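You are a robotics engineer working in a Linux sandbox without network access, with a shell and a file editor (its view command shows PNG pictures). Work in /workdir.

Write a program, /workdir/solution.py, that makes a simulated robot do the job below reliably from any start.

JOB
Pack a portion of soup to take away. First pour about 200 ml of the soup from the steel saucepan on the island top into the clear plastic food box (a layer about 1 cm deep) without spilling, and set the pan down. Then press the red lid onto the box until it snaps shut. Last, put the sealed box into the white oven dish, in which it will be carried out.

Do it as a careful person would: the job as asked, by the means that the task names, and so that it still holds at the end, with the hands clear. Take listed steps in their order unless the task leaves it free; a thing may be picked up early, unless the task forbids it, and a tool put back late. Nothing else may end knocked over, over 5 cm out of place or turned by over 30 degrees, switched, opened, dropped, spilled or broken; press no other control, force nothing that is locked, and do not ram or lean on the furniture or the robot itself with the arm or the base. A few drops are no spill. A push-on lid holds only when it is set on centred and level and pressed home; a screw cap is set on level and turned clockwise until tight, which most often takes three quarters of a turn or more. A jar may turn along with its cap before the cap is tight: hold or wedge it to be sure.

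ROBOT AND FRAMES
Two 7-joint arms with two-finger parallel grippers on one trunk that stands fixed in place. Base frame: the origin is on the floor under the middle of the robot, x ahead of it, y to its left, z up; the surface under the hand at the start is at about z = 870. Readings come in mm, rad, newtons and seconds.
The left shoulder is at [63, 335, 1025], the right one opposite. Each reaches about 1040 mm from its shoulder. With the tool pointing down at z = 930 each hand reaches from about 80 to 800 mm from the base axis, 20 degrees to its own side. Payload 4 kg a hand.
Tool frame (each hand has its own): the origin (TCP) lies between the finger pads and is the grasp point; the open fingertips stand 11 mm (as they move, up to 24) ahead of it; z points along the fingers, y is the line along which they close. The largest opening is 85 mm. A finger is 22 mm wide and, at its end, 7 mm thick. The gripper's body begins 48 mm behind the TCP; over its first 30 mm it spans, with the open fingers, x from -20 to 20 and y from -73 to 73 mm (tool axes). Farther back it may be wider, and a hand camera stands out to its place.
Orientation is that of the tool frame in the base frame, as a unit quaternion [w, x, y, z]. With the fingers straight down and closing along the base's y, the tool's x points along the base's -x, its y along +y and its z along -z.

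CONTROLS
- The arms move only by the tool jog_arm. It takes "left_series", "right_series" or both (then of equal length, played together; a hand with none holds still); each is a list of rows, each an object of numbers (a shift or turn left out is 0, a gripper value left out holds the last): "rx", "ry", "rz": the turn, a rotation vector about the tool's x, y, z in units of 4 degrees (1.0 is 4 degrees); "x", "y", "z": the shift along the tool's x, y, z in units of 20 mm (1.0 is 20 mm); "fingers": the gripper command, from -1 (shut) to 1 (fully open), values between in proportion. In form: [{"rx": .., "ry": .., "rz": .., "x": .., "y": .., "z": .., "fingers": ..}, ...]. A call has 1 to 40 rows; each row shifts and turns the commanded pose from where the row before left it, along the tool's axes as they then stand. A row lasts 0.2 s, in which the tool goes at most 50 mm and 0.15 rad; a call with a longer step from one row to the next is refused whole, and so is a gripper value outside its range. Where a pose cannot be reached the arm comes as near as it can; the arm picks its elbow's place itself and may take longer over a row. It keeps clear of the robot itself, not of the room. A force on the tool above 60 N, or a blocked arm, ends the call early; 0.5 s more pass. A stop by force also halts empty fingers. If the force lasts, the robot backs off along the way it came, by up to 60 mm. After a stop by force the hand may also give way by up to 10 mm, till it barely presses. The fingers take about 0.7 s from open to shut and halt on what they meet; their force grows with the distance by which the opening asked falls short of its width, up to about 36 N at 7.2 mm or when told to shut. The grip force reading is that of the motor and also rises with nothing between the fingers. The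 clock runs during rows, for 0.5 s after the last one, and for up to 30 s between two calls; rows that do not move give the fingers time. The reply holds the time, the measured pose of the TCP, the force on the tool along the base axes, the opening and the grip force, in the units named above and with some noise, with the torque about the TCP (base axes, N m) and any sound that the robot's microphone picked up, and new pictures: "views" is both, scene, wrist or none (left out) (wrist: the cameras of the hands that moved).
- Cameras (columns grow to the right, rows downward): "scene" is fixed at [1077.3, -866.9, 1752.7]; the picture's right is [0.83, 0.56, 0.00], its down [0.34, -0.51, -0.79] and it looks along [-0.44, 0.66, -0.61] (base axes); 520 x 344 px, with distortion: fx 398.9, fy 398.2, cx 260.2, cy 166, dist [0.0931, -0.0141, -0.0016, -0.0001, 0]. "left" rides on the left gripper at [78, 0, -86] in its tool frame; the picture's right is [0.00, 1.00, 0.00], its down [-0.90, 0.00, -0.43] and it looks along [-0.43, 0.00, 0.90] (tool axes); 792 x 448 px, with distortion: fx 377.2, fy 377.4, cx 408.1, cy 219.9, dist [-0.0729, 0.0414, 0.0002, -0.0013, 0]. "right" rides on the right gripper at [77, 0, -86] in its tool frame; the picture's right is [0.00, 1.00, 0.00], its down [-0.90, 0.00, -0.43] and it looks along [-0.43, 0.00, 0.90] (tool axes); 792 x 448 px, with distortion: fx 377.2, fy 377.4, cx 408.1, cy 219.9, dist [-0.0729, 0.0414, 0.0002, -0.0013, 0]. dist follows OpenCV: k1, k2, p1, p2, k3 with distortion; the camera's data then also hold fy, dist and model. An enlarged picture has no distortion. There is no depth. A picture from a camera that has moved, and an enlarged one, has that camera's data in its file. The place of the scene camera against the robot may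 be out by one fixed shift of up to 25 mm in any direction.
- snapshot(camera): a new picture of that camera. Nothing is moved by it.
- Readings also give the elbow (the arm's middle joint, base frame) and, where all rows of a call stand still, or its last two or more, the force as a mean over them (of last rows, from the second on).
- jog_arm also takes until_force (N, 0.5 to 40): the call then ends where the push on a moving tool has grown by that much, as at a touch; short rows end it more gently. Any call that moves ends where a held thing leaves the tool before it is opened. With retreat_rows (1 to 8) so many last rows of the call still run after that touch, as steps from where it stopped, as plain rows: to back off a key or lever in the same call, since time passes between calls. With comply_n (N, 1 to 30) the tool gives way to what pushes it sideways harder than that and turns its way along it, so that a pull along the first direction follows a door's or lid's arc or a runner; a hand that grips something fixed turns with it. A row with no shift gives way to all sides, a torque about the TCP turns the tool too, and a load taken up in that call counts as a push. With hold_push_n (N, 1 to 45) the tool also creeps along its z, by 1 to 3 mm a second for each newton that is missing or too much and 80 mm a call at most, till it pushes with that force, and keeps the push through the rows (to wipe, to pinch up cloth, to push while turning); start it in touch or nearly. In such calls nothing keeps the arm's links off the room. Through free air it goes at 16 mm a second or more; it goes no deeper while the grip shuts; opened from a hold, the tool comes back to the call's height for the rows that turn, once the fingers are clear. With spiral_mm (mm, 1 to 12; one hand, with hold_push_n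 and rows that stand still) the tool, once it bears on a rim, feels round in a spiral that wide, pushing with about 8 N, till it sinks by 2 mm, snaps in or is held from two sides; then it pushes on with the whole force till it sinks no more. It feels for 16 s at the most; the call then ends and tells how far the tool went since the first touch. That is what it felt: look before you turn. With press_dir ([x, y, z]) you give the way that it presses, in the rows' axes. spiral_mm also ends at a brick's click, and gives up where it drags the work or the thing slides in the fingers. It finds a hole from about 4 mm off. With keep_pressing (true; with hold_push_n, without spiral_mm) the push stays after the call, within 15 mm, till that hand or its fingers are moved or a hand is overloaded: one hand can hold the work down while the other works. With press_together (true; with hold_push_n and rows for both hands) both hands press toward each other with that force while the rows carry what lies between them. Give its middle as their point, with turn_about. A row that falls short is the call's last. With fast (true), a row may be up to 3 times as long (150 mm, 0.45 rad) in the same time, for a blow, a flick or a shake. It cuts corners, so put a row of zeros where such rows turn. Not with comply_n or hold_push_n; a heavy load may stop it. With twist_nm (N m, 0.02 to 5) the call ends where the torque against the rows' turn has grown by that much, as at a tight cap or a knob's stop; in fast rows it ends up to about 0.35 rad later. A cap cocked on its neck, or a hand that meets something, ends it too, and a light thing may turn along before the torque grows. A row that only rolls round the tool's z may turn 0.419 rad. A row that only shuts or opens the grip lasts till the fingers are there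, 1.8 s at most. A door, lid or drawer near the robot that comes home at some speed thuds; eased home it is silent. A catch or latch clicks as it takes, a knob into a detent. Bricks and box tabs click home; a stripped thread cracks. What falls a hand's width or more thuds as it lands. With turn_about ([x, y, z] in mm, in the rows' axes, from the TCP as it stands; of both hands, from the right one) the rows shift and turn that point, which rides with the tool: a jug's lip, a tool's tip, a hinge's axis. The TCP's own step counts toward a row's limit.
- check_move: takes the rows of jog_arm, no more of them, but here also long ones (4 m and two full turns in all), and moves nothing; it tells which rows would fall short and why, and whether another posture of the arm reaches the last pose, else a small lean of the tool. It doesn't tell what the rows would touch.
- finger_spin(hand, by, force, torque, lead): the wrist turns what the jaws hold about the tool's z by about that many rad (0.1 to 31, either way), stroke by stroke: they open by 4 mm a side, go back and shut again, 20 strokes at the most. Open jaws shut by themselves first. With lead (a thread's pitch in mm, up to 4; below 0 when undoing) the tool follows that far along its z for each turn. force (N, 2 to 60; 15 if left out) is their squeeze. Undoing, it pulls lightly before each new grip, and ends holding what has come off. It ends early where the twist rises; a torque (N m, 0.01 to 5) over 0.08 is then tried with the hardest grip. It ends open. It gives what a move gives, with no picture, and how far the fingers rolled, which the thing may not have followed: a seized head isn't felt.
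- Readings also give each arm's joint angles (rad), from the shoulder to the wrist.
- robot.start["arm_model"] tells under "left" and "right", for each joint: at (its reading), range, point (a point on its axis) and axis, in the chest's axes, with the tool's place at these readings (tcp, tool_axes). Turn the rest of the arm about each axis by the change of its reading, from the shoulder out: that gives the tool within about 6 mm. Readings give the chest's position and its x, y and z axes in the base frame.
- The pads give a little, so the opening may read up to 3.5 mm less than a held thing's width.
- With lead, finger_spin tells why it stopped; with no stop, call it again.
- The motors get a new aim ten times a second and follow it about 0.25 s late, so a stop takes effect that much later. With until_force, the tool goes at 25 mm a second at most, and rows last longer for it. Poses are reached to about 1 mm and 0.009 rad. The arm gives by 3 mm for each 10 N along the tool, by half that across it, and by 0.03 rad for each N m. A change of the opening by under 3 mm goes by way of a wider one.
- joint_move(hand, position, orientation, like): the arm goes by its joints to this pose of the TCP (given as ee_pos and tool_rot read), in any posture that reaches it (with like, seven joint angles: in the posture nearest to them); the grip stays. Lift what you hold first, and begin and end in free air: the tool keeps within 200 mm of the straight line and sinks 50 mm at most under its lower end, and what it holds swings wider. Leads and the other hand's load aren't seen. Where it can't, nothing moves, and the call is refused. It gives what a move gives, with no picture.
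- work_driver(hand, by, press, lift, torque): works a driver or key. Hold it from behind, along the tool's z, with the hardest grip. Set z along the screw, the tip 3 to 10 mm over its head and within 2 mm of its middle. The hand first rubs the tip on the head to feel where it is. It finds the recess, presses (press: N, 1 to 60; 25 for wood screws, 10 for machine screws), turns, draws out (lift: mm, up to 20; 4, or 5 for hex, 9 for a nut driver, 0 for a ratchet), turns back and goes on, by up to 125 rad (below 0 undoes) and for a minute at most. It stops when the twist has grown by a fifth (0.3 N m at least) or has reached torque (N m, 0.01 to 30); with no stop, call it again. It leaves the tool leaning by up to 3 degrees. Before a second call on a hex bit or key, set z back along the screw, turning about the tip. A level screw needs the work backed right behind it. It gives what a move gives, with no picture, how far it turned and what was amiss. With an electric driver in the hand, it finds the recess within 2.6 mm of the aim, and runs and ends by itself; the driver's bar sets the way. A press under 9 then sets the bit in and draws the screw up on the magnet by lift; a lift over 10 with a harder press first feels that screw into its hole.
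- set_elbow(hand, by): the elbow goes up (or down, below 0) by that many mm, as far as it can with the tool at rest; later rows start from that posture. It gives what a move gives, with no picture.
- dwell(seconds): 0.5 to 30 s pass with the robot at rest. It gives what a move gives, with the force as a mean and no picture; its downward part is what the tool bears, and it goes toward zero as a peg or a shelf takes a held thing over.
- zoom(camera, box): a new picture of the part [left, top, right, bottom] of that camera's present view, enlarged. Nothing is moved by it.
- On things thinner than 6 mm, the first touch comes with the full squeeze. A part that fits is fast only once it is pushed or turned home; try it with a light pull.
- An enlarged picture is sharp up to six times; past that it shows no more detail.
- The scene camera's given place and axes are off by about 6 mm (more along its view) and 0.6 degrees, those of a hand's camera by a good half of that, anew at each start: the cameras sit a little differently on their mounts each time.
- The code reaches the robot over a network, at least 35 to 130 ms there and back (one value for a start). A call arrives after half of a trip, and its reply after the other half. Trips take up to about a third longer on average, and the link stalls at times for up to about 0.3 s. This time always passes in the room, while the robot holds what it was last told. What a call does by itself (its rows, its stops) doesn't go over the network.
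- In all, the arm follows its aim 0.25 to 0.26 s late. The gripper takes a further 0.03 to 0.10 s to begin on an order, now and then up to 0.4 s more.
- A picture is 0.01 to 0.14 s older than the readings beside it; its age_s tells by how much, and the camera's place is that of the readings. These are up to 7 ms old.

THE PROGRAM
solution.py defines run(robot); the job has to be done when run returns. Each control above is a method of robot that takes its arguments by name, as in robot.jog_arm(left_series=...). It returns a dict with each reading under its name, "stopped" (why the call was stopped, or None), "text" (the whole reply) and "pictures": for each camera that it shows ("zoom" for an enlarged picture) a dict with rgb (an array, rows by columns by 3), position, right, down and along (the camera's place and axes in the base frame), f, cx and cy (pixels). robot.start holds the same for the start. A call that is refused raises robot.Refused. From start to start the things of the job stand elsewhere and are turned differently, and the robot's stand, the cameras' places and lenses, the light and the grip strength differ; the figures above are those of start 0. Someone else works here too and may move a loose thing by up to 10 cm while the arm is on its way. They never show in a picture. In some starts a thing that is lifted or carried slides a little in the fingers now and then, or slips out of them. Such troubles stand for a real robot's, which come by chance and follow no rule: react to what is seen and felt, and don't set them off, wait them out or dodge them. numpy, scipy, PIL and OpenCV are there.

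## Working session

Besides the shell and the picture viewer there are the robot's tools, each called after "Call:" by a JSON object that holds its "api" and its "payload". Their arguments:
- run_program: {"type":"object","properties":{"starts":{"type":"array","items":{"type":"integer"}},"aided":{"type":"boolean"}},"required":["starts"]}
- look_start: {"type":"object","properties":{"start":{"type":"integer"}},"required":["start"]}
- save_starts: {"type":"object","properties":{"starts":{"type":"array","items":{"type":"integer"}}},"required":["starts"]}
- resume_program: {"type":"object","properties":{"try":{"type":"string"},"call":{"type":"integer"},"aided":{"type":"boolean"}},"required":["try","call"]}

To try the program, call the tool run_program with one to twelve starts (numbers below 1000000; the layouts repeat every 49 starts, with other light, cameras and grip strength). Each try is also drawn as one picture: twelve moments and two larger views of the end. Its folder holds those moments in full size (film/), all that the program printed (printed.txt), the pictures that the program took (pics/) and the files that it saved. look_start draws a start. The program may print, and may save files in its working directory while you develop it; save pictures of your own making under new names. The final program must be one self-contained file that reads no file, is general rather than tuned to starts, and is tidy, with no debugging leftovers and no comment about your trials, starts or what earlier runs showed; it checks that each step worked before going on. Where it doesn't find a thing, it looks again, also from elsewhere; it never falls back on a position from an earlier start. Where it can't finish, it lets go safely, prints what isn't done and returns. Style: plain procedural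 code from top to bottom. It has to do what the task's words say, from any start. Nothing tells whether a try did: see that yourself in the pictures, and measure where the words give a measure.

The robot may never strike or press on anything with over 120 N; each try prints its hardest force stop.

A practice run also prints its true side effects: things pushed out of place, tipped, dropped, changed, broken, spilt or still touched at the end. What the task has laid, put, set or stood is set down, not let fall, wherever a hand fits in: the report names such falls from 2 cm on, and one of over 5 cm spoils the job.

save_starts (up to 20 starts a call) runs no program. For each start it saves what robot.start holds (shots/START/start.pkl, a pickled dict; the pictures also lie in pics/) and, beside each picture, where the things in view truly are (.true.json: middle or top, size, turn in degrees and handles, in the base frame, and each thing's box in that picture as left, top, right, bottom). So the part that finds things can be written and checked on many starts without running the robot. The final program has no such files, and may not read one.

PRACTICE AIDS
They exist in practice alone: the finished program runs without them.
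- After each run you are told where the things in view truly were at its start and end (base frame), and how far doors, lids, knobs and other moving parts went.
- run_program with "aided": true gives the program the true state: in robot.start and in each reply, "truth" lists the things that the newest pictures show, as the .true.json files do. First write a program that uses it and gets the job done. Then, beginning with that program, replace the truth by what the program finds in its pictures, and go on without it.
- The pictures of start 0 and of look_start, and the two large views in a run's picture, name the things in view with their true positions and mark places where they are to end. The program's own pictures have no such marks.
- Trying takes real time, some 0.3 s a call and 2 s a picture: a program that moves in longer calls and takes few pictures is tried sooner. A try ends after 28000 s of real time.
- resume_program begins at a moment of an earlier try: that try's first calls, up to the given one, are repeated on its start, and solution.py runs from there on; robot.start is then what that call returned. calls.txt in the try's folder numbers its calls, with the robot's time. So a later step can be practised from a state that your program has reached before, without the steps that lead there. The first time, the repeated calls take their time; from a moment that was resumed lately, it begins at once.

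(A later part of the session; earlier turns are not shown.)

```bash
cd /workdir; cat src/job.py
```

```text
# ---------------------------------------------------------------- looking about

def by_nearness(pose):
    return sorted(HANDS, key=lambda hand: norm(shoulder(hand) - pose[:3, 3]))


def hand_points(poses):
    """Points along the hand, from the fingers to the wrist, at each of the tool poses."""
    return np.vstack([place(pose, [[0, 0, z] for z in (0, -100, -200, -300)]) for pose in poses])


def take_view(robot, hand, thing, azimuths, stations, busy=()):
    """Aims a hand's camera at a thing, keeping away from the tool poses that the other hand will be busy in.

    Azimuths and stations (elevation and distance) are listed from best to worst.
    """
    poses, costs = [], []
    for i, azimuth in enumerate(azimuths):
        for j, (elevation, reach) in enumerate(stations):
            for roll in (-90, 90):
                camera = standing(*thing[:2, 3], azimuth, 50) @ turn(y=90 - elevation) @ shift(z=reach)
                pose = camera @ turn(x=180) @ turn(z=roll) @ turn(x=-6) @ inv(MOUNTS[hand])
                gap = cdist(hand_points([pose]), hand_points(busy)).min() if len(busy) else np.inf
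                poses.append([pose])
                costs.append(0.04 * i + 0.15 * j + max(0, 260 - gap) / 50)
    scores, postures = rate_paths(hand, poses)
    set_fingers(robot, hand, 85)
    for k in np.argsort(np.array(costs) - scores)[:20]:
        if scores[k] > 0 and swing(robot, hand, poses[k][0], postures[k]):
            DBG(f"  view {hand} az {azimuths[k // (2 * len(stations))] - azimuths[0]:.0f} station {stations[k // 2 % len(stations)]} cost {costs[k]:.2f}")
            return True
    return False


def view_from_above(robot, thing, reach=400):
    """A view down on the thing from the hand that can best get there, or None."""
    for hand in by_nearness(thing):
        park(robot, OTHER[hand])
        azimuths = bearing(shoulder(hand) - thing[:3, 3]) + np.array([0, 30, -30, 60, -60, 90, -90])
        if take_view(robot, hand, thing, azimuths, [(80, reach), (65, reach), (50, reach)]):
            return look(robot, hand)
    return None


def watch(robot, hand, thing, azimuth, busy):
    """Sets a hand to look at a thing from the side while the other hand works on it. True if it got there."""
    azimuths = azimuth + np.array([0, 25, -25, 50, -50, 75, -75, 100, -100, 125, -125])
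    return take_view(robot, hand, thing, azimuths, [(45, 460), (55, 460), (40, 620), (30, 750)], busy)


def likely_places(robot, name):
    """Where the thing was last seen, then what the scene camera shows, then what the hands see from high up."""
    if name in SEEN:
        yield SEEN[name]
    for hand in HANDS:
        park(robot, hand)
    yield from glimpse(look(robot, "scene"), name, (550, 100), 900)
    for angle, radius in ((0, 550), (-45, 600), (45, 550), (0, 850), (35, 900), (-35, 900), (70, 800), (-70, 700)):
        spot = turn(z=angle) @ standing(radius, 0, 0)
        view = view_from_above(robot, spot, 580)
        if view is not None:
            yield from glimpse(view, name, spot[:2, 3], 500)[:2]


def find(robot, name):
    """The pose of a thing, measured from close above."""
    for guess in likely_places(robot, name):
        for _ in range(3):
            view = view_from_above(robot, guess)
            seen = None if view is None else pick_out(view, name, guess)
            if seen is None:
                break
            if norm((seen - guess)[:2, 3]) < 70:
                SEEN[name] = seen
                FOOTING.append(seen[:2, 3])
                return seen
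            guess = seen
    raise RuntimeError(f"the {name} was not found")


def hover(robot, hand, pose, joints, width):
    """Takes a hand to the first pose of its work, with the other one out of the way. True if it got there."""
    park(robot, OTHER[hand])
    set_fingers(robot, hand, width)
    return travel(robot, hand, pose, joints)


def close_in(robot, hand, name, pose, grasp, heights):
    """Brings the hand down over its grasp on a thing, looking at each height. None if the thing has gone."""
    for height in heights:
        if not move(robot, hand, [shift(z=height) @ pose @ grasp]):
            return None
        seen = measure(robot, hand, name, pose)
        if seen is None or not alike(seen, pose, 25, 12):
            return None
        pose = seen
    return pose


def pinch(robot, hand, grasp):
    """Lowers the fingers to a grasp and shuts them. False if they came down on something too early."""
    if move(robot, hand, [shift(z=30) @ grasp], step=5, until_force=10.0):
        touch_down(robot, hand, 35, 1.5)
        DBG(f"pinch at {tool_pose(hand)[2, 3] - grasp[2, 3]:.1f}")
        if tool_pose(hand)[2, 3] < grasp[2, 3] + 14:
            return set_fingers(robot, hand, 0) < 32
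    return False


def wall_grasps(spots):
    """Pinches on a thin wall, at spots on its rim whose x runs along it. The hand may lean along the wall."""
    return [spot @ turn(z=flip) @ turn(y=lean) @ DOWN for spot in spots for flip in (0, 180) for lean in (0, 30, -30)]


def slide(robot, name, pose, goal, grasps):
    """Pinches a thing from above, upright if possible, and slides it over the table to the goal."""
    paths = [[shift(z=130) @ pose @ grasp] + [way @ grasp for way in [pose, *glide(pose, goal, 6)]] for grasp in grasps]
    found = best_path(HANDS, paths, [abs(grasp[2, 0]) for grasp in grasps])
    if found is None:
        raise RuntimeError(f"the {name} cannot be moved to where it is needed")
    hand, grasp = found[0], grasps[found[1]]
    DBG(f"slide {name} {hand} grasp {found[1]}")
    if not hover(robot, hand, paths[found[1]][0], found[2], 40):
        return
    seen = close_in(robot, hand, name, pose, grasp, (130,))
    if seen is not None and pinch(robot, hand, seen @ grasp):
        held = inv(seen) @ tool_pose(hand)
        route = glide(seen, seen @ inv(pose) @ goal, 24)
        move(robot, hand, [way @ held for way in route], step=8, angle=4)
        DBG(f"slid w {opening(hand)} F {NOW[hand + '_contact_force']} {NOW['stopped']}")
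        SEEN[name] = tool_pose(hand) @ inv(held)
    set_fingers(robot, hand, 40)
    rise(robot, hand, 200)


def gap_to(name, points):
    """How far each point is from the outline of a thing."""
    return cdist(points, place(SEEN[name], OUTLINE[name])).min(1)


def can_slide(pose, goal, others):
    """Whether the box stays clear of the other things, and between places where things have stood on the table."""
    swept = np.vstack([place(way, OUTLINE["lid"]) for way in glide(pose, goal, 8)[2:]])
    swept[:, 2] = TABLE + 55
    hull = cv2.convexHull(np.float32(FOOTING))
    return (cv2.pointPolygonTest(hull, goal[:2, 3].tolist(), True) > -20
            and all(gap_to(name, swept).min() > (45 if name != "dish" else 12) for name in others))


def nearby(pose, lengths):
    return [shift(*turn(z=angle)[:3, 0] * length) @ pose for length in lengths for angle in range(0, 360, 30)]


# ---------------------------------------------------------------- pouring

PORTION = 2.06                            # the weight of 200 ml of soup
ENOUGH = 0.9 * PORTION
CARRY_TILT, POUR_TILT = 18.0, 33.0
TURN_CLEARANCE, CARRY_CLEARANCE, POUR_CLEARANCE = 30.0, 100.0, 85.0


def pan_grasp():
    """The fingers curl round the handle and their tips prop the wall; the back of the hand bears on the handle's tail."""
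    return shift(-104, 0, 54) @ turn(y=-32) @ turn(z=180) @ DOWN


def tipped(stand, tilt, clearance):
    """The pan tipped forward from where it stands, about its front edge, with that edge so high over the table."""
    return stand @ shift(PAN_RADIUS, 0, clearance) @ turn(y=tilt) @ shift(-PAN_RADIUS)


def how_tipped(pan):
    """The stand, tilt and clearance that give this pose of the pan."""
    x, y, z = place(pan, [PAN_RADIUS, 0, 0])
    return standing(x, y, yaw_of(pan)) @ shift(-PAN_RADIUS), -np.degrees(np.arcsin(pan[2, 0])), z - TABLE


def over_box(box, heading, tilt):
    """The lip is past the box's middle, so that drips from the pan's wall fall into the box too."""
    stand = standing(*box[:2, 3], heading) @ shift(25 - PAN_RADIUS - PAN_HEIGHT * np.sin(np.radians(tilt)))
    return tipped(stand, tilt, np.interp(tilt, [CARRY_TILT, POUR_TILT], [CARRY_CLEARANCE, POUR_CLEARANCE]))


def way_to_box(pan, swivel, box, heading, steps):
    """The two legs of the pan's way: it swivels low over its place, then it rises and goes over the box."""
    turning = [tipped(pan @ turn(z=angle), CARRY_TILT, TURN_CLEARANCE) for angle in np.linspace(0, swivel, steps)]
    start = tipped(pan @ turn(z=swivel), CARRY_TILT, CARRY_CLEARANCE)
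    return turning, [start, *glide(start, over_box(box, heading, CARRY_TILT), steps)]


def pour_path(pan, swivel, box, heading):
    """The tool's poses from over the pan to its steepest tilt over the box."""
    turning, carrying = way_to_box(pan, swivel, box, heading, 4)
    poses = [pan @ shift(-12, 0, 145), pan, *turning[1:], *carrying, over_box(box, heading, 35), over_box(box, heading, 50)]
    return [pose @ pan_grasp() for pose in poses]


def plan_pour(pan, box, twists):
    """The hand, how far the pan must first be turned on the table, its swivel, the heading and the first posture."""
    options, paths, costs = [], [], []
    for twist in twists:
        for swerve in np.arange(-140, 141, 20):
            for swivel in (swerve, swerve / 2, 0) if len(twists) == 1 else (swerve / 2,):
                heading = yaw_of(pan) + twist + swerve
                options.append((twist, swivel, heading))
                paths.append(pour_path(pan @ turn(z=twist), swivel, box, heading))
                sideways = abs(wrap(heading - bearing(box[:3, 3] - pan[:3, 3])))
                costs.append((abs(twist) + abs(swivel) / 2 + abs(swerve - swivel) + sideways) / 500)
    for hand in by_nearness(pan):
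        found = best_path([hand], paths, costs, 0.08 if len(twists) == 1 else 0.15)
        if found is not None:
            return hand, *options[found[1]], found[2]
    return None


def arrange_for_pouring(robot, pan, box):
    """Turns the pan's handle toward the arm, or where that isn't enough, draws the box nearer."""
    twists = np.arange(-160, 161, 20)
    plan = plan_pour(pan, box, twists)
    if plan is not None:
        DBG(f"twist pan by {plan[1]}")
        grasps = wall_grasps(turn(z=angle) @ shift(0, PAN_RADIUS - 2, PAN_HEIGHT) for angle in range(-210, 31, 30))
        return slide(robot, "pan", pan, pan @ turn(z=plan[1]), grasps)
    find(robot, "lid"), find(robot, "dish")
    grasps = wall_grasps(turn(z=side) @ shift(0, BOX_SIZE[side % 180 == 0] / 2 - 4, BOX_SIZE[2]) for side in (0, 90, 180, 270))
    arm = shift(*shoulder(by_nearness(pan)[0]))
    for goal in nearby(box, (70, 120, 170, 220)):
        if distance(goal, arm) < distance(box, arm) - 50 and can_slide(box, goal, ("pan", "lid", "dish")):
            if plan_pour(pan, goal, twists) is not None:
                DBG(f"draw box {(goal-box)[:2,3]}")
                return slide(robot, "box", box, goal, grasps)
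    raise RuntimeError("the pan cannot be brought to the box")


def grip_pan(robot, hand, pan):
    """Comes down on the handle, edges up to the wall and shuts the fingers. Returns how the pan lies in the hand, or None."""
    grasp = pan @ shift(-12) @ pan_grasp()
    free = move(robot, hand, [shift(z=14) @ grasp], step=5, until_force=10.0)
    if not (free and touch_down(robot, hand, 28, 2)) or tool_pose(hand)[2, 3] > grasp[2, 3] + 6:
        return None
    DBG(f"pan touched at {tool_pose(hand)[2, 3] - grasp[2, 3]:.1f}")
    set_fingers(robot, hand, 36)
    move(robot, hand, [shift(*pan[:3, :3] @ [20, 0, 1]) @ tool_pose(hand)], step=2, rest=2)
    if not 12 < set_fingers(robot, hand, 0) < 30:
        return None
    NOW["curled force"] = NOW[hand + "_finger_force"]
    return inv(pan_grasp())


def held_well(hold):
    return hold is not None and norm(rotation_between(hold, inv(pan_grasp()))) < 6


def carry_pan(robot, hand, hold, poses, step=15.0):
    """Carries the pan through the poses. Returns how it then lies in the hand, or None if it has left.

    The grip force rises when the handle slides from the curled fingers down between their pads.
    """
    move(robot, hand, [pose @ inv(hold) for pose in poses], step=step, angle=3, rest=2)
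    DBG(f"  pan w {opening(hand)} g {NOW[hand + '_finger_force']} of {NOW['curled force']} F {NOW[hand + '_contact_force']} {NOW['stopped']}")
    if opening(hand) < 8:
        return None
    if NOW[hand + "_finger_force"] < NOW["curled force"] + 1.8:
        return hold
    return in_hand(robot, hand, hand, "pan", hold, [4, 2, 1, 0, 7, 0.5], shift(-205, 0, 88))


def clear_of_box(pan, stand=None):
    """The pan righted and raised only as far as it needs to keep its soup and clear the box: a level pan pulls hardest."""
    beneath, tilt, clearance = how_tipped(pan)
    return tipped(beneath if stand is None else stand, min(tilt, POUR_TILT - 3), max(clearance, POUR_CLEARANCE))


def set_pan_down(robot, hand, hold, home):
    """Brings the pan back to its place, stands it on its front edge and only then lets the handle down."""
    pan = tool_pose(hand) @ hold
    if distance(how_tipped(pan)[0], home) > 70:
        way = [clear_of_box(pan), *glide(clear_of_box(pan), clear_of_box(pan, home), 8)]
        hold = carry_pan(robot, hand, hold, way, step=15 if held_well(hold) else 8)
    if hold is not None:
        SEEN["pan"], tilt, _ = how_tipped(tool_pose(hand) @ hold)
        move(robot, hand, [tipped(SEEN["pan"], angle, 0) @ inv(hold) for angle in np.linspace(tilt, 4, 5)], step=8, angle=2)
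        weight = load(robot, hand, 1)
        if weight > 2:
            touch_down(robot, hand, 50, weight - 0.5)
        DBG(f"pan low, load {weight:.1f}; down {tool_pose(hand)[2, 3]:.1f} {NOW[hand + '_contact_force']}")


def leave_pan(robot, hand):
    """Opens the fingers and draws them back from under the rim before the hand goes up."""
    set_fingers(robot, hand, 60)
    back = turn(z=bearing(tool_pose(hand)[:3, 0]))[:3, :3] @ [-14, 0, 4]
    move(robot, hand, [shift(*back) @ tool_pose(hand)], step=6, rest=0)
    rise(robot, hand, 220)


def dose(robot, hand, hold, box, heading, poured):
    """Tips the pan over the box till the portion's weight has left it. Returns the hold and the weight poured."""
    full, tilt = load(robot, hand, 12) + poured, POUR_TILT
    for _ in range(3):
        while poured < PORTION - 0.1 and tilt < 60:
            tilt += np.clip(1.3 * (PORTION - poured - 0.15), 0.4, 2)
            move(robot, hand, [over_box(box, heading, tilt) @ inv(hold)], step=10, angle=2, rest=12 if poured > 1.4 else 6)
            poured = full + NOW.get(hand + "_mean force", NOW[hand + "_contact_force"])[2]
            DBG(f"   tilt {tilt:.1f} poured {poured:.2f} w {opening(hand)} g {NOW[hand + '_finger_force']}")
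        hold = carry_pan(robot, hand, hold, glide(tool_pose(hand) @ hold, over_box(box, heading, CARRY_TILT), 6))
        if hold is not None and not held_well(hold):
< truncated lines 310-409 >
                    options.append((start, end, grasp))
                    paths.append([pose @ grasp for pose in route])
                    overhangs = distance(start, box) < 150 and (inv(start) @ seat)[1, 3] < -15
                    costs.append(abs(lean) / 40 + abs(wrap(yaw_of(seat) - yaw_of(start))) / 900 + overhangs)
    in_the_way = [[max(0, place(inv(end), shoulder(OTHER[hand]))[1]) / 1000 for _, end, _ in options] for hand in HANDS]
    found = best_path(HANDS, paths, np.add(costs, in_the_way))
    if found is None:
        raise RuntimeError("the lid cannot be brought to the box")
    return found[0], *options[found[1]], found[2]


def seat_lid(robot, hand, hold, box):
    """Hooks a corner of the held lid over the box's rim and lays it flat. Returns its pose if it then lies home.

    The other hand's camera measures both the box and the lid, so that its own errors cancel.
    The lid is shown to it on its line of sight, where it hides the soup, which is as red.
    """
    for attempt, out in enumerate((7, 10, 4, 12)):
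        start, seat = tool_pose(hand) @ hold, box @ shift(z=LID_SEAT)
        above = standing(*start[:2, 3], yaw_of(start), LID_SEAT + 50)
        move(robot, hand, [pose @ inv(hold) for pose in [above, *glide(above, standby(seat), 6)]], step=20, angle=5)
        busy = [tool_pose(hand), seat @ inv(hold)]
        if opening(hand) < 8 or not (attempt or watch(robot, OTHER[hand], box, yaw_of(box) - 90, busy)):
            return None
        box = measure(robot, OTHER[hand], "box", box)
        if box is None:
            return None
        SEEN["box"], seat = box, box @ shift(z=LID_SEAT)
        shown = toward((tool_pose(OTHER[hand]) @ MOUNTS[OTHER[hand]])[:3, 3], seat, 27)
        move(robot, hand, [shift(z=up) @ shown @ inv(hold) for up in (35, 0)], step=15, rest=3)
        if opening(hand) < 8:
            return None
        hold = in_hand(robot, OTHER[hand], hand, "lid", hold, [5, 5, 0.3, 1.5, 2, 2], shift(0, 76, LID_PANEL))
        route = [hooked(seat, out, 4.5, up) for up in (24, 1)] + [hooked(seat, -7 - k, 4.5 - 0.75 * k) for k in range(7)]
        move(robot, hand, [pose @ inv(hold) for pose in route], step=3)
        touch_down(robot, hand, 8, 2.5)
        lid = tool_pose(hand) @ hold
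        height = place(inv(box) @ lid, [0, 76, 0])[2]
        DBG(f"lid height {height:.1f} tcp {tool_pose(hand)[2, 3]:.1f}")
        if opening(hand) > 8 and abs(height - LID_SEAT) < 3.5:
            SEEN["box"] = shift(*(lid - box)[:2, 3]) @ box
            return SEEN["box"] @ shift(z=LID_SEAT)
        box = box @ shift(-12, 12)
    return None


def press_lid(robot, lid):
    """Presses the middle of the lid with shut fingers till it snaps home."""
    middle = place(lid, [0, 0, LID_PANEL])
    leans = [(lean, toward, spin) for lean in (0, 20, 40, 55) for toward in (-30, 0, 30) for spin in (0, 90, 180, 270)]
    poses = [shift(*middle) @ turn(z=bearing(middle) + toward) @ turn(y=-lean) @ shift(z=24) @ turn(z=spin) @ DOWN
             for lean, toward, spin in leans]
    found = best_path(HANDS, [[shift(z=130) @ pose, pose] for pose in poses], [lean / 50 for lean, _, _ in leans])
    if found is None:
        raise RuntimeError("the lid is out of reach")
    hand, pose = found[0], poses[found[1]]
    if hover(robot, hand, shift(z=130) @ pose, found[2], 0):
        if move(robot, hand, [shift(z=45) @ pose]) and touch_down(robot, hand, 58, 2):
            DBG(f"press from {tool_pose(hand)[2, 3]:.1f}")
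            for _ in range(8):
                move(robot, hand, [shift(z=-2.9) @ tool_pose(hand)])
                if NOW[hand + "_contact_force"][2] > (12 if NOW["sealed"] else 35):
                    break
            DBG(f"pressed to {tool_pose(hand)[2, 3]:.1f} F {NOW[hand + '_contact_force']}")
    rise(robot, hand, 200)


def put_lid_on(robot, lid, box):
    """Takes the lid by its ridge and seats it on the box. Returns its pose there, or None."""
    hand, lid, box, grasp, joints = plan_lid(lid, box)
    DBG(f"lid plan {hand} {joints.round(2)}")
    if not hover(robot, hand, shift(z=150) @ lid @ grasp, joints, 34):
        return None
    lid = close_in(robot, hand, "lid", lid, grasp, (150, 70))
    seated = None
    if lid is not None and pinch(robot, hand, lid @ grasp) and 9 < opening(hand) < 15:
        DBG(f"lid pinched True w {opening(hand)} {NOW['stopped']}")
        seated = seat_lid(robot, hand, inv(grasp), box)
        if seated is None and opening(hand) > 8:
            move(robot, hand, [shift(z=100) @ lid @ grasp, shift(z=10) @ lid @ grasp], step=20, angle=5)
            touch_down(robot, hand, 20, 1.5)
        move(robot, hand, [shift(z=1.5) @ tool_pose(hand)])
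    set_fingers(robot, hand, 34)
    rise(robot, hand, 200)
    return seated


def seal_box(robot):
    for _ in range(12):
        lid = find(robot, "lid")
        off_seat = distance(lid, SEEN["box"] @ shift(z=LID_SEAT))
        if off_seat < 20 and lid[2, 2] > 0.99:
            press_lid(robot, lid)
        if not NOW["sealed"]:
            hides_box = lid[2, 3] > TABLE + 20 and off_seat < 170
            seated = put_lid_on(robot, lid, SEEN["box"] if hides_box else find(robot, "box"))
            if seated is not None:
                SEEN["lid"] = seated
                press_lid(robot, seated)
        if NOW["sealed"]:
            return
    raise RuntimeError("the lid did not snap shut")


# ---------------------------------------------------------------- into the dish

BOX_HEEL = (0.0, 68.0, -LID_SEAT)         # the edge of the box's foot that is next to the hand, from the lid
BOX_CARRY = 125.0                         # the carried box's height over the table
BOX_TILT = 28.0                           # so that the soup runs toward the hand and has less leverage on the grip


def level(lid):
    """The lid of the sealed box as it lies when the box stands on the table."""
    return standing(*lid[:2, 3], yaw_of(lid), LID_SEAT)


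def hangs_well(robot, hand, grasp, most_sag):
    """Whether the lid still sits aslant in the clamp. As the box sags, the lid turns flat and the fingers shut further."""
    hold = in_hand(robot, hand, hand, "lid", inv(grasp), [3, 1, 1.5, 4, 2, 1], shift(0, 76, 10))
    DBG(f"box w {opening(hand)} {NOW[hand + '_torque']} sag {rotation_between(inv(grasp), hold)}")
    return opening(hand) > 18.7 and rotation_between(inv(grasp), hold)[0] < most_sag


def edge_grasp(flip):
    """The hand comes in almost level and clamps the lid's edge between its ridge and the foot of its skirt."""
    return shift(0, LID_SIZE[1] / 2 - 12, 17) @ turn(x=-58.5) @ DOWN @ shift(0, 10.4, -13.9) @ turn(z=flip)


def sloped(lid, tilt, height):
    """The sealed box tipped toward the hand, about the near edge of its foot, with that edge raised so high."""
    heel = shift(*BOX_HEEL)
    return shift(z=height) @ lid @ heel @ turn(x=-tilt) @ inv(heel)


def aloft(lid):
    return sloped(level(lid), BOX_TILT, BOX_CARRY)


def room_to_clamp(lid, others=("pan", "dish")):
    """Whether the hand can be at the lid's +y edge without touching the other things."""
    balls = np.array([[0, 0, -50, 75], [70, 0, -90, 55], [-70, 0, -90, 55], [0, 0, -130, 70], [0, 0, -220, 65],
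                      [0, 0, -310, 70]])
    return all((gap_to(name, place(pose @ edge_grasp(0), balls[:, :3])) > balls[:, 3]).all()
               for pose in (lid @ shift(y=20), sloped(lid, 16, 0)) for name in others)


def plan_packing(starts, dish, least):
    """The hand, the lid's pose to start from and its pose in the dish, the grasp and the first posture, or None."""
    spots = [turn(z=side) @ shift(along, -2) for side in (0, 180) for along in (0, -30, 30)]
    spots += [turn(z=side) @ shift(0, back) for side in (90, 270) for back in (-30, 0, 25)]
    goals = [dish @ shift(z=DISH_FLOOR + LID_SEAT) @ spot for spot in spots]
    options, paths, costs = [], [], []
    for start in filter(room_to_clamp, [lid @ turn(z=side) for lid in starts for side in (0, 180)]):
        for number, goal in enumerate(goals):
            route = [start @ shift(0, 30, 140), start @ shift(y=30), start, sloped(start, 14, 0),
                     *map(aloft, [start, *glide(start, goal, 4)]), sloped(goal, -4, 14)]
            for flip in (0, 180) if room_to_clamp(goal, ["pan"]) else ():
                options.append((start, goal, edge_grasp(flip)))
                paths.append([pose @ edge_grasp(flip) for pose in route])
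                costs.append(abs(wrap(yaw_of(start) - yaw_of(SEEN["lid"]), 180)) / 400 + 0.15 * (number >= 6)
                             + 0.05 * (number % 3) + abs(wrap(yaw_of(goal) - yaw_of(start))) / 900)
    found = best_path(HANDS, paths, costs, least) if paths else None
    return None if found is None else (found[0], *options[found[1]], found[2])


def arrange_for_packing(robot, lid, dish):
    """Turns and slides the sealed box till a hand can get at one of its long edges."""
    for spot in [lid, *nearby(lid, (60, 120))]:
        starts = [spot @ turn(z=twist) for twist in range(-75, 91, 15)]
        plan = plan_packing([start for start in starts if can_slide(lid, start, ("pan", "dish"))], dish, 0.2)
        if plan is not None:
            twist = wrap(yaw_of(plan[1]) - yaw_of(lid), 180)
            DBG(f"arrange box {(spot-lid)[:2,3]} twist {twist:.0f}")
            return slide(robot, "lid", lid, spot @ turn(z=twist), ridge_grasps(lid))
    raise RuntimeError("no hand can take the box to the dish")


def lift_box(robot, hand, lid, grasp, most_sag):
    """Clamps the lid's edge, tips the box and lifts it. True if it hangs well; if not, it is set back."""
    if not move(robot, hand, [lid @ shift(0, 30, 25) @ grasp, lid @ shift(y=30) @ grasp], step=20, until_force=8.0):
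        return False
    move(robot, hand, [lid @ shift(y=-8) @ grasp], step=5, rest=2)
    if not 15 < set_fingers(robot, hand, 0) < 28:
        DBG(f"bad clamp {opening(hand)}")
        return False
    DBG(f"clamped {opening(hand)} g {NOW[hand + '_finger_force']}")
    leaning = sloped(lid, 16, -3)
    route = glide_gently(lid @ shift(0, -8, -3), leaning, 20) + glide_gently(leaning, sloped(lid, 25, 25), 16)
    move(robot, hand, [pose @ grasp for pose in route])
    if NOW["sealed"] and hangs_well(robot, hand, grasp, most_sag):
        return True
    DBG(f"LIFT REJECTED w {opening(hand)}")
    move(robot, hand, [shift(z=3) @ lid @ grasp], step=4, angle=2)
    return False


def lower_box(robot, hand, grasp, goal):
    """Lowers the box and tips it over, till its far edge stands. Returns how high the near edge then is."""
    stages, height = ((23, 78), (13, 54), (3, 37), (-4, 29), (-4, 0)), BOX_CARRY
    for _ in range(3):
        route = [sloped(goal, tilt, lower) @ grasp for tilt, lower in stages if lower < height]
        move(robot, hand, route, step=4, angle=2, rest=0, until_force=1.5)
        before, height = height, place(inv(goal) @ tool_pose(hand) @ inv(grasp), BOX_HEEL)[2] + LID_SEAT
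        DBG(f"box touched at {height:.1f} {rotation_between(goal, tool_pose(hand) @ inv(grasp))} w {opening(hand)} {NOW[hand + '_contact_force']} {NOW[hand + '_torque']}")
        if height < 22 or height > before - 4:
            break
    return height


def release_box(robot, hand, height):
    """Lets the near edge down on the lower finger, then draws that out level, so as not to pry at the lid."""
    set_fingers(robot, hand, opening(hand) + 7)
    if touch_down(robot, hand, height, 3):
        DBG("hand on rim")
        move(robot, hand, [shift(z=2.5) @ tool_pose(hand)])
    back = -tool_pose(hand)[:3, 2] * [1, 1, 0]
    move(robot, hand, [shift(*26 * back / norm(back)) @ tool_pose(hand)], step=2)
    DBG(f"released F {NOW[hand + '_contact_force']} {NOW['stopped']}")
    rise(robot, hand, 200)


def carry_box(robot, hand, grasp, lid, goal):
    """Takes the held box into the dish, or back to where it stood if something keeps it from going in."""
    for start, end in ((lid, goal), (goal, lid)):
        steps = int(np.clip(max(distance(start, end) / 14, norm(rotation_between(start, end)) / 3), 16, 39))
        move(robot, hand, glide_gently(tool_pose(hand), aloft(start) @ grasp, 14))
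        move(robot, hand, [aloft(pose) @ grasp for pose in glide_gently(start, end, steps)], step=48, angle=8)
        DBG(f"carried {NOW['stopped']} w {opening(hand)} {NOW[hand + '_torque']}")
        if opening(hand) < 12:
            return rise(robot, hand, 200)
        SEEN["lid"] = end
        if end is lid or alike(tool_pose(hand), aloft(end) @ grasp, 15, 5):
            width = opening(hand)
            height = lower_box(robot, hand, grasp, end)
            sagged = opening(hand) < width - 0.35
            if end is lid or height < (40 if sagged else 24) or not hangs_well(robot, hand, grasp, 8):
                return release_box(robot, hand, height)


def pack_box(robot):
    for attempt in range(10):
        if not NOW["sealed"]:
            SEEN["box"] = standing(*SEEN["lid"][:2, 3], yaw_of(SEEN["lid"]), SEEN["lid"][2, 3] - TABLE - LID_SEAT)
            seal_box(robot)
        lid, dish = find(robot, "lid"), find(robot, "dish")
        inside = inv(dish) @ lid
        if abs(inside[0, 3]) < 110 and abs(inside[1, 3]) < 75:
            DBG(f"in dish {inside[:3, 3]} {rotation_between(dish, lid)}")
            if inside[2, 3] < DISH_FLOOR + LID_SEAT + 20 and inside[2, 2] > 0.996:
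                return
            middle = dish @ shift(z=DISH_FLOOR + LID_SEAT) @ turn(z=90 * round(yaw_of(inside) / 90))
            slide(robot, "lid", lid, middle, ridge_grasps(lid))
            continue
        plan = plan_packing([level(lid)], dish, 0.1)
        if plan is None:
            arrange_for_packing(robot, level(lid), dish)
            continue
        hand, start, goal, grasp, joints = plan
        DBG(f"pack plan {hand} goal {(inv(dish) @ goal)[:2, 3]} {yaw_of(inv(dish) @ goal):.0f} {joints.round(2)}")
        if not hover(robot, hand, start @ shift(0, 30, 140) @ grasp, joints, 45):
            continue
        start = close_in(robot, hand, "lid", start, shift(y=30) @ grasp, (140, 60))
        if start is None:
            continue
        if lift_box(robot, hand, level(start), grasp, 5.5 + attempt / 2):
            carry_box(robot, hand, grasp, level(start), goal)
        else:
            release_box(robot, hand, 5)
    raise RuntimeError("the box could not be put into the dish")


def run(robot):
    note(robot.start)
    for hand in HANDS:
        MOUNTS[hand] = inv(tool_pose(hand)) @ camera_pose(robot.start["pictures"][hand])
    steps = [(pour_soup, "pouring the soup"), (seal_box, "sealing the box"), (pack_box, "putting the box into the dish")]
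    for number, (step, _) in enumerate(steps):
        try:
            step(robot)
        except (RuntimeError, robot.Refused) as trouble:
            print(f"Not done: {', '.join(name for _, name in steps[number:])} ({trouble}).")
            break
    for hand in HANDS:
        let_go(robot, hand)
        park(robot, hand)
```

```bash
cd /workdir; sed -n 305,415p src/job.py
```

```text
            move(robot, hand, [over_box(box, heading, tilt) @ inv(hold)], step=10, angle=2, rest=12 if poured > 1.4 else 6)
            poured = full + NOW.get(hand + "_mean force", NOW[hand + "_contact_force"])[2]
            DBG(f"   tilt {tilt:.1f} poured {poured:.2f} w {opening(hand)} g {NOW[hand + '_finger_force']}")
        hold = carry_pan(robot, hand, hold, glide(tool_pose(hand) @ hold, over_box(box, heading, CARRY_TILT), 6))
        if hold is not None and not held_well(hold):
            hold = carry_pan(robot, hand, hold, [clear_of_box(tool_pose(hand) @ hold)], step=4)
        if hold is None:
            raise RuntimeError("the pan slipped out of the hand")
        poured, tilt = full - load(robot, hand, 9), tilt - 1
        if poured > ENOUGH or not held_well(hold):
            break
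    return hold, poured


def box_outlines(robot, box):
    return candidates(look(robot, "scene", box), "box", box, 250)


def box_moved(robot, box, outlines, pan):
    """Whether the scene camera shows the box's outline where it showed none before, other than behind the pan."""
    eye = robot.start["pictures"]["scene"]["position"]
    for pose, score in box_outlines(robot, box):
        sight = place(pose, [0, 0, BOX_SIZE[2]]) - eye
        if norm(np.cross(place(pan, [0, 0, PAN_HEIGHT / 2]) - eye, sight / norm(sight))) > 70:
            return score > 0.58 and all(distance(pose, old) > 22 for old, _ in outlines[:4])
    return False


def pour_soup(robot):
    poured, doubted = 0.0, None
    for _ in range(8):
        pan, box = find(robot, "pan"), find(robot, "box")
        plan = plan_pour(pan, box, [0])
        if plan is None:
            arrange_for_pouring(robot, pan, box)
            continue
        hand, _, swivel, heading, joints = plan
        DBG(f"plan {hand} heading {heading:.0f} pan yaw {yaw_of(pan):.0f} swivel {swivel} {joints.round(2)}")
        false_alarm = doubted is not None and distance(box, doubted) < 12
        outlines = box_outlines(robot, box)
        if not hover(robot, hand, pour_path(pan, swivel, box, heading)[0], joints, 60):
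            continue
        pan = close_in(robot, hand, "pan", pan, shift(-12) @ pan_grasp(), (145, 70))
        if pan is None:
            continue
        hold = grip_pan(robot, hand, pan)
        if hold is not None:
            hold = carry_pan(robot, hand, hold, [tipped(pan, CARRY_TILT, height) for height in (0, TURN_CLEARANCE)], step=7)
        for leg in way_to_box(pan, swivel, box, heading, 8):
            if held_well(hold) and doubted is not box:
                hold = carry_pan(robot, hand, hold, leg)
                if not false_alarm and box_moved(robot, box, outlines, leg[-1]):
                    DBG("BOX MOVED")
                    doubted = box
        if held_well(hold) and doubted is not box and alike(tool_pose(hand) @ hold, over_box(box, heading, CARRY_TILT), 25, 8):
            DBG(PANERR(robot, hand, hold))
            hold, poured = dose(robot, hand, hold, box, heading, poured)
            DBG(f"dosed {poured:.2f} " + PANERR(robot, hand, hold))
        if hold is not None:
            set_pan_down(robot, hand, hold, pan @ turn(z=swivel))
        leave_pan(robot, hand)
        NOW["filled"] = poured > PORTION / 3
        if poured > ENOUGH:
            return print(f"Poured about {200 * poured / PORTION:.0f} ml of soup, by weight.")
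    raise RuntimeError("the portion could not be poured")


# ---------------------------------------------------------------- the lid

def standby(seat):
    """Where the lid is held while the box is measured: high over it, and away from the table's edge."""
    return shift(*55 * turn(z=bearing(seat[:3, 3]))[:3, 0]) @ seat @ shift(0, 45, 120)


def ridge_grasp(side, flip, lean=0.0):
    """A pinch on the middle of the ridge of one of the lid's long sides. The hand leans along the ridge."""
    cos, sin = np.cos(np.radians(lean)), np.sin(np.radians(lean))
    return (turn(z=side) @ shift(0, LID_SIZE[1] / 2 - 6.3, LID_PANEL) @ turn(z=flip)
            @ shift(22 * sin - 9 * np.sign(lean) * cos, 0, 22 * cos + 9 * abs(sin) + 1.5) @ turn(y=lean) @ DOWN)


def ridge_grasps(lid):
    """The pinches on a lid's ridges, except on one that lies low."""
    grasps = [ridge_grasp(side, flip, lean) for side in (0, 180) for flip in (0, 180) for lean in (0, 20, -20)]
    return [grasp for grasp in grasps if (lid @ grasp)[2, 3] > lid[2, 3] + 20]


def hooked(seat, out, tilt, up=1.0):
    """The lid over its seat with one corner low, on the side away from the hand, and drawn out past the box."""
    corner = shift(82, -72, 8)
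    return seat @ shift(out, -out, up) @ corner @ turn(tilt, 1.6 * tilt) @ inv(corner)


def plan_lid(lid, box):
    """The hand, the lid and the box with their y toward the pinch, the grasp and the first posture.

    A lid that lies askew on the box is not pinched where it overhangs, for that would tip it off.
    """
    options, paths, costs = [], [], []
    for start in (lid, lid @ turn(z=180)):
        for end in (box, box @ turn(z=180)):
            for flip in (0, 180):
                for lean in (0, 20, -20):
                    seat, grasp = end @ shift(z=LID_SEAT), ridge_grasp(0, flip, lean)
                    route = [shift(z=150) @ start, start, *glide(shift(z=100) @ start, standby(seat), 4), seat]
                    options.append((start, end, grasp))
                    paths.append([pose @ grasp for pose in route])
                    overhangs = distance(start, box) < 150 and (inv(start) @ seat)[1, 3] < -15
                    costs.append(abs(lean) / 40 + abs(wrap(yaw_of(seat) - yaw_of(start))) / 900 + overhangs)
    in_the_way = [[max(0, place(inv(end), shoulder(OTHER[hand]))[1]) / 1000 for _, end, _ in options] for hand in HANDS]
    found = best_path(HANDS, paths, np.add(costs, in_the_way))
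```

```bash
cd /workdir; cat src/core.py; cat src/inj2.py src/aid.py
```

```text
"""Pours a portion of soup into the food box, snaps the lid on and puts the box into the oven dish.

Lengths are in mm, forces in N and turns in degrees, but joint angles in rad. A pose is a 4x4
matrix. The pose of a thing lies in the middle of its underside, with x along its long side;
the pan's x points from the handle to the lip.
"""
import re

import cv2
import numpy as np
from scipy.optimize import differential_evolution
from scipy.spatial.distance import cdist
from scipy.spatial.transform import Rotation

TABLE = 870.0
HANDS = ("left", "right")
OTHER = {"left": "right", "right": "left"}
UP = np.array([0.0, 0.0, 1.0])
DOWN = np.diag([-1.0, 1.0, -1.0, 1.0])    # fingers straight down, closing along y
NOW = {"filled": False, "sealed": False}  # the state of the box, and the latest readings
MOUNTS = {}                               # where each hand's camera sits on its tool
SEEN = {}                                 # where each thing was last seen
FOOTING = []                              # all the spots where things have stood
inv = np.linalg.inv
norm = np.linalg.norm


# ---------------------------------------------------------------- poses

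def shift(x=0.0, y=0.0, z=0.0):
    pose = np.eye(4)
    pose[:3, 3] = x, y, z
    return pose


def turn(x=0.0, y=0.0, z=0.0):
    pose = np.eye(4)
    pose[:3, :3] = Rotation.from_rotvec(np.radians([x, y, z])).as_matrix()
    return pose


def standing(x, y, yaw, height=0.0):
    return shift(x, y, TABLE + height) @ turn(z=yaw)


def bearing(vector):
    return np.degrees(np.arctan2(vector[1], vector[0]))


def yaw_of(pose):
    return bearing(pose[:3, 0])


def wrap(angle, period=360.0):
    return (angle + period / 2) % period - period / 2


def place(pose, points):
    return np.asarray(points, float) @ pose[:3, :3].T + pose[:3, 3]


def rotation_between(a, b):
    return Rotation.from_matrix(a[:3, :3].T @ b[:3, :3]).as_rotvec(degrees=True)


def distance(a, b):
    return norm(a[:3, 3] - b[:3, 3])


def alike(a, b, length, angle):
    return distance(a, b) < length and norm(rotation_between(a, b)) < angle


def between(a, b, share):
    return shift(*(b - a)[:3, 3] * share) @ a @ turn(*rotation_between(a, b) * share)


def toward(point, pose, height):
    """The pose shifted toward a point above it, till it has risen by that height."""
    way = point - pose[:3, 3]
    return shift(*height * way / way[2]) @ pose


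def glide(a, b, steps):
    """Evenly spaced poses that lead from a (left out) to b."""
    return [between(a, b, k / steps) for k in range(1, steps + 1)]


def glide_gently(a, b, steps):
    """Poses that lead from a (left out) to b, starting and ending slowly."""
    return [between(a, b, (1 - np.cos(np.pi * k / steps)) / 2) for k in range(1, steps + 1)]


# ---------------------------------------------------------------- reach

def shoulder(hand):
    return np.add(NOW["arm_model"][hand]["point"][1], NOW["chest position"])


def forward(hand, joints):
    """Tool position and axes, and the joints' points and axes, for rows of joint angles."""
    model = NOW["arm_model"][hand]
    axes = np.tile(np.eye(3), (len(joints), 1, 1))
    origin = np.tile(NOW["chest position"], (len(joints), 1))
    points, hinges = [], []
    for axis, point, angle in zip(model["axis"], np.array(model["point"]), (joints - model["at"]).T):
        axis = np.array(axis) / norm(axis)
        points.append(axes @ point + origin)
        hinges.append(axes @ axis)
        cross, angle = np.cross(np.eye(3), axis), angle[:, None, None]
        axes = axes @ (np.eye(3) + np.sin(angle) * cross + (1 - np.cos(angle)) * (cross @ cross))
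        origin = points[-1] - axes @ point
    return (axes @ model["tcp"] + origin, axes @ np.transpose(model["tool_axes"]),
            np.stack(points, 1), np.stack(hinges, 1))


def inverse(hand, poses, joints, rounds):
    """Joint angles for the poses, and how much ease is left in each posture (below 0: out of reach)."""
    low, high = np.transpose(NOW["arm_model"][hand]["range"])
    for k in range(rounds):
        tool, axes, points, hinges = forward(hand, joints)
        twist = Rotation.from_matrix(poses[:, :3, :3] @ axes.transpose(0, 2, 1)).as_rotvec()
        error = np.hstack([(poses[:, :3, 3] - tool) / 300, twist])[..., None]
        effect = np.concatenate([np.cross(hinges, tool[:, None] - points) / 300, hinges], 2)
        jacobian = effect.transpose(0, 2, 1)
        margin = np.minimum(joints - low, high - joints)
        relax = 0.15 * np.sign((low + high) / 2 - joints) * np.clip(0.6 - margin, 0, 1) * (k < rounds - 5)
        step = relax + (effect @ np.linalg.solve(jacobian @ effect + 0.002 * np.eye(6),
                                                 error - jacobian @ relax[..., None]))[..., 0]
        joints = np.clip(joints + step / np.maximum(1, 2 * np.abs(step).max(1, keepdims=True)), low, high)
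    elbow, wrist = points[:, 3], points[:, 5]
    post = (shoulder("left") + shoulder("right"))[:2] / 2
    room = np.min([elbow[:, 2] - TABLE - 150, wrist[:, 2] - TABLE - 110, norm(elbow[:, :2] - post, axis=1) - 130,
                   norm(wrist[:, :2] - post, axis=1) - 170, norm(tool[:, :2] - post, axis=1) - 190], axis=0)
    ease = np.minimum(margin.min(1), room / 100)
    return joints, np.where(norm(error[..., 0], axis=1) < 0.01, ease, -1.0)


def rate_paths(hand, paths, least=0.08):
    """A score for each path of tool poses, and the posture to begin it in. With less ease than least it is -inf."""
    paths, present = np.array(paths), np.array(NOW[hand + "_joint angles"])
    seeds = np.array([[0, 0.4, 0, 1.5, roll, bend, spin] for spin in (-2, 0, 2)
                      for roll, bend in ((0, 1.2), (0, -0.8), (1.5, 1.0), (-1.5, 1.0))])
    seeds = np.tile(np.vstack([seeds, present]), (len(paths), 1, 1))
    tool = forward(hand, seeds[0, :1])[0][0]
    wrists = paths[:, :, :3, 3] - 310 * paths[:, :, :3, 2] - shoulder(hand)
    seeds[:, :-1, 0] = np.radians(wrap(bearing(tool - shoulder(hand)) - bearing(wrists[:, 0].T)))[:, None]
    chains, joints = np.repeat(paths, seeds.shape[1], axis=0), seeds.reshape(-1, 7)
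    ease = np.repeat((735 - norm(wrists, axis=2).max(1)) / 100, seeds.shape[1])
    wrist_bend = np.full(len(joints), 0.5)
    for k in range(paths.shape[1]):
        alive = ease > least
        if alive.any():
            joints[alive], left = inverse(hand, chains[alive, k], joints[alive], 12 if k else 30)
            ease[alive] = np.minimum(ease[alive], left)
        wrist_bend = np.minimum(wrist_bend, np.abs(joints[:, 5]))
        if k == 0:
            first = joints.copy()
    score = 1 + 2 * np.minimum(ease, 0.4) + 0.6 * wrist_bend * (paths.shape[1] > 1) - 0.025 * np.abs(first - present).sum(1)
    score, first = np.where(ease > least, score, -np.inf).reshape(len(paths), -1), first.reshape(len(paths), -1, 7)
    return score.max(1), first[np.arange(len(paths)), score.argmax(1)]


def best_path(hands, paths, costs, least=0.08):
    """The hand, number and first posture of the best path, or None where none can be followed.

    costs holds a number for each path, or for each hand and path.
    """
    best, top = None, -np.inf
    for hand, cost in zip(hands, np.broadcast_to(costs, (len(hands), len(paths)))):
        scores, postures = rate_paths(hand, paths, least)
        scores = scores - cost
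        if scores.max() > top:
            best, top = (hand, int(scores.argmax()), postures[scores.argmax()]), scores.max()
    return best


# ---------------------------------------------------------------- motion

def note(reply):
    for hand in HANDS:
        NOW.pop(hand + "_mean force", None)
    NOW.update(reply)
    for sound in re.findall("snap|pop", str(reply.get("heard"))):
        NOW["sealed"] = sound == "snap"
    return reply


def tool_pose(hand):
    w, x, y, z = NOW[hand + "_tool_rot"]
    pose = shift(*NOW[hand + "_ee_pos"])
    pose[:3, :3] = Rotation.from_quat([x, y, z, w]).as_matrix()
    return pose


def opening(hand):
    return NOW[hand + "_gripper_width"]


def rows_along(start, poses, step, angle):
    rows = []
    for goal in poses:
        steps = int(max(distance(start, goal) / step, norm(rotation_between(start, goal)) / angle)) + 1
        for pose in glide(start, goal, steps):
            values = [*(inv(start) @ pose)[:3, 3] / 20, *rotation_between(start, pose) / 4]
            rows.append(dict(zip(("x", "y", "z", "rx", "ry", "rz"), map(float, values))))
            start = pose
    return rows


def move(robot, hand, poses, step=35.0, angle=6.0, start=None, rest=1, **options):
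    """Moves the tool through the poses, by at most step and angle a row. True if nothing stopped it."""
    rows = rows_along(tool_pose(hand) if start is None else start, poses, step, angle) + [{}] * rest
    for first in range(0, len(rows), 40):
        if note(robot.jog_arm(**{hand + "_series": rows[first:first + 40]}, **options))["stopped"]:
            return False
    return True


def rise(robot, hand, height):
    """Takes the tool straight up to that height over the table, if it is lower."""
    pose = tool_pose(hand)
    if pose[2, 3] < TABLE + height - 5:
        move(robot, hand, [shift(z=TABLE + height - pose[2, 3]) @ pose], rest=0)


def touch_down(robot, hand, depth, force):
    """Lowers the tool till the push on it has grown by that force. True if it did."""
    goal = shift(z=-depth) @ tool_pose(hand)
    return not move(robot, hand, [goal], step=2.0, rest=0, until_force=float(force))


def set_fingers(robot, hand, width):
    note(robot.jog_arm(**{hand + "_series": [{"fingers": width / 42.5 - 1}]}))
    return opening(hand)


def load(robot, hand, seconds):
    """The weight that the hand bears."""
    return -note(robot.dwell(seconds=seconds))[hand + "_mean force"][2]


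def swing(robot, hand, pose, joints=None):
    """Takes an empty hand through free air to a pose high over the table. True if it got there."""
    rise(robot, hand, 200)
    if joints is None:
        found = best_path([hand], [[pose]], [0])
        if found is None:
            return False
        joints = found[2]
    x, y, z, w = Rotation.from_matrix(pose[:3, :3]).as_quat().tolist()
    try:
        note(robot.joint_move(hand=hand, position=pose[:3, 3].tolist(), orientation=[w, x, y, z], like=joints.tolist()))
    except robot.Refused as e:
        DBG(f"refused {hand} {str(e)[:150]}")
        return False
    return alike(tool_pose(hand), pose, 15, 5)


def travel(robot, hand, pose, joints=None):
    """Swings a hand to a pose, if need be with a stop halfway, high up and well ahead of the trunk."""
    if swing(robot, hand, pose, joints):
        return True
    halfway = glide(tool_pose(hand), pose, 2)[0]
    halfway[:3, 3] = max(halfway[0, 3], 480), halfway[1, 3], TABLE + 350
    return swing(robot, hand, halfway) and swing(robot, hand, pose, joints)


def let_go(robot, hand):
    """Sets down whatever a hand still holds, and opens the fingers."""
    if NOW[hand + "_finger_force"] > 5 and opening(hand) > 3:
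        touch_down(robot, hand, tool_pose(hand)[2, 3] - TABLE - 25, 2)
        set_fingers(robot, hand, min(opening(hand) + 25, 85))


def park(robot, hand):
    """Puts a hand aside, where it hides nothing and is out of the other's way."""
    x, y, _ = shoulder(hand)
    pose = shift(x + 200, y + np.sign(y) * 260, TABLE + 330) @ turn(z=180) @ DOWN
    return alike(tool_pose(hand), pose, 30, 10) or travel(robot, hand, pose)
def _inject():
    global move,pack_box
    m0=move; drops=[]
    def move(robot,hand,poses,step=35.0,angle=6.0,**k):
        if len(poses)==7 and step==20 and angle==5 and len(drops)<4:
            r=np.random.default_rng(int(abs(robot.start['left_ee_pos'][0])*10+abs(robot.start['right_ee_pos'][1])*1000)+len(drops)); drops.append(1)
            rows=rows_along(tool_pose(hand),poses,step,angle); n=len(rows); rows+=[{} for _ in range(10)]
            i=int(r.uniform(0.3,1.15)*n); rows[i]['fingers']=-0.45; rows[min(i+5,len(rows)-3)]['fingers']=-1
            DBG(f"INJECT {i}/{n}"); note(robot.jog_arm(**{hand+'_series':rows[:40]})); set_fingers(robot,hand,0); return False
        return m0(robot,hand,poses,step,angle,**k)
    def pack_box(robot): pass
_inject()

import pickle, time
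LOG=[]
np.set_printoptions(precision=1, suppress=True, linewidth=200)
def DBG(s):
    open('dbg.txt','a').write(f"{NOW['time']:.0f}s {s}\n")
TN={'pan':'saucepan','box':'food box','lid':'lid','dish':'oven dish'}
TRUTH={}; TAG=['',None]; FRESH=[]
def true_pose(name,near=None):
    t=TRUTH[TN[name]]; c=np.array(t['centre'])
    if name=='pan':
        v=np.array(t['handles'][0])-c; u=v[:2]/norm(v[:2]); yaw=bearing(-u)
        if t['tilt']<1: yaw=t['yaw']+180; tilt=0
        else: tilt=np.degrees(np.arctan2(v[2],norm(v[:2])))-18.2
        return shift(*c)@turn(z=yaw)@turn(y=tilt)@shift(83,0,-48.5)
    yaw=t['yaw']+180
    if near is not None: yaw=yaw_of(near)+wrap(yaw-yaw_of(near),180)
    if name=='lid':
        tilt=turn(y=-3.7 if abs(wrap(yaw-t['yaw']))>90 else 3.7) if c[2]<890 and t['tilt']>2 else np.eye(4)
        return shift(*c)@turn(z=yaw)@tilt@shift(z=-8.5)
    return standing(c[0],c[1],yaw)
class Spy:
    def __init__(s,r): s.r=r; s.start=r.start; s.Refused=r.Refused
    def __getattr__(s,k):
        f=getattr(s.r,k)
        if k not in('snapshot','zoom'): return f
        def g(**a):
            r=f(**a); FRESH[:]=[t['name'] for t in r.get('truth') or []]
            for t in r.get('truth') or []: TRUTH[t['name']]=t
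            LOG.append(1)
            if a['camera']=='scene' and k=='zoom': TAG[:]='scene box',SEEN.get('box')
            pickle.dump(dict(tag=TAG[0],camera=a['camera'],pic=r['pictures']['zoom' if k=='zoom' else a['camera']],truth=dict(TRUTH),seen=list(FRESH),guess=TAG[1],now={k:v for k,v in NOW.items() if k not in('pictures','truth','text')}),open(f'log{len(LOG):03d}.pkl','wb'))
            return r
        return g
def ERR(name,p):
    if p is None: return f'#{len(LOG)} NONE'
    if TN[name] not in TRUTH: return f'#{len(LOG)} {p[:3,3]}'
    t=true_pose(name,p); return f"#{len(LOG)} err {(inv(t)@p)[:3,3]} rot {rotation_between(t,p)}"+('' if TN[name] in FRESH else ' (stale)')
def PANERR(robot,hand,hold):
    TAG[:]='check pan',hold; robot.snapshot(camera=hand)
    return ERR('pan',tool_pose(hand)@hold)+(f" clearance {how_tipped(true_pose('pan'))[2]:.0f}" if TRUTH else '')
def _wrap():
    global find,measure,in_hand,note,run,pick_out
    f0,m0,i0,n0,r0,p0=find,measure,in_hand,note,run,pick_out
    def find(robot,name):
        TAG[:]='pick '+name,None; p=f0(robot,name); DBG(f"found {name} {p[:3,3]} {yaw_of(p):.0f} "+ERR(name,p)); return p
    def measure(robot,camera,name,guess):
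        TAG[:]='measure '+name,guess; p=m0(robot,camera,name,guess); DBG(f"  measure {name} "+ERR(name,p)); return p
    def in_hand(robot,camera,hand,name,hold,*a):
        TAG[:]=('hold ' if camera==hand else 'held ')+name,hold if camera==hand else tool_pose(hand)@hold; h=i0(robot,camera,hand,name,hold,*a)
        DBG(f"   hold {name} change {(inv(hold)@h)[:3,3]} {rotation_between(hold,h)} "+ERR(name,tool_pose(hand)@h)); return h
    def note(reply):
        n0(reply)
        if reply.get('heard'): DBG(f"HEARD {reply['heard']}")
        if NOW['time']>1100: raise SystemError('time guard')
        return reply
    def run(robot):
        t0=time.process_time(); r0(Spy(robot)); print('cpu',time.process_time()-t0)
_wrap()
```

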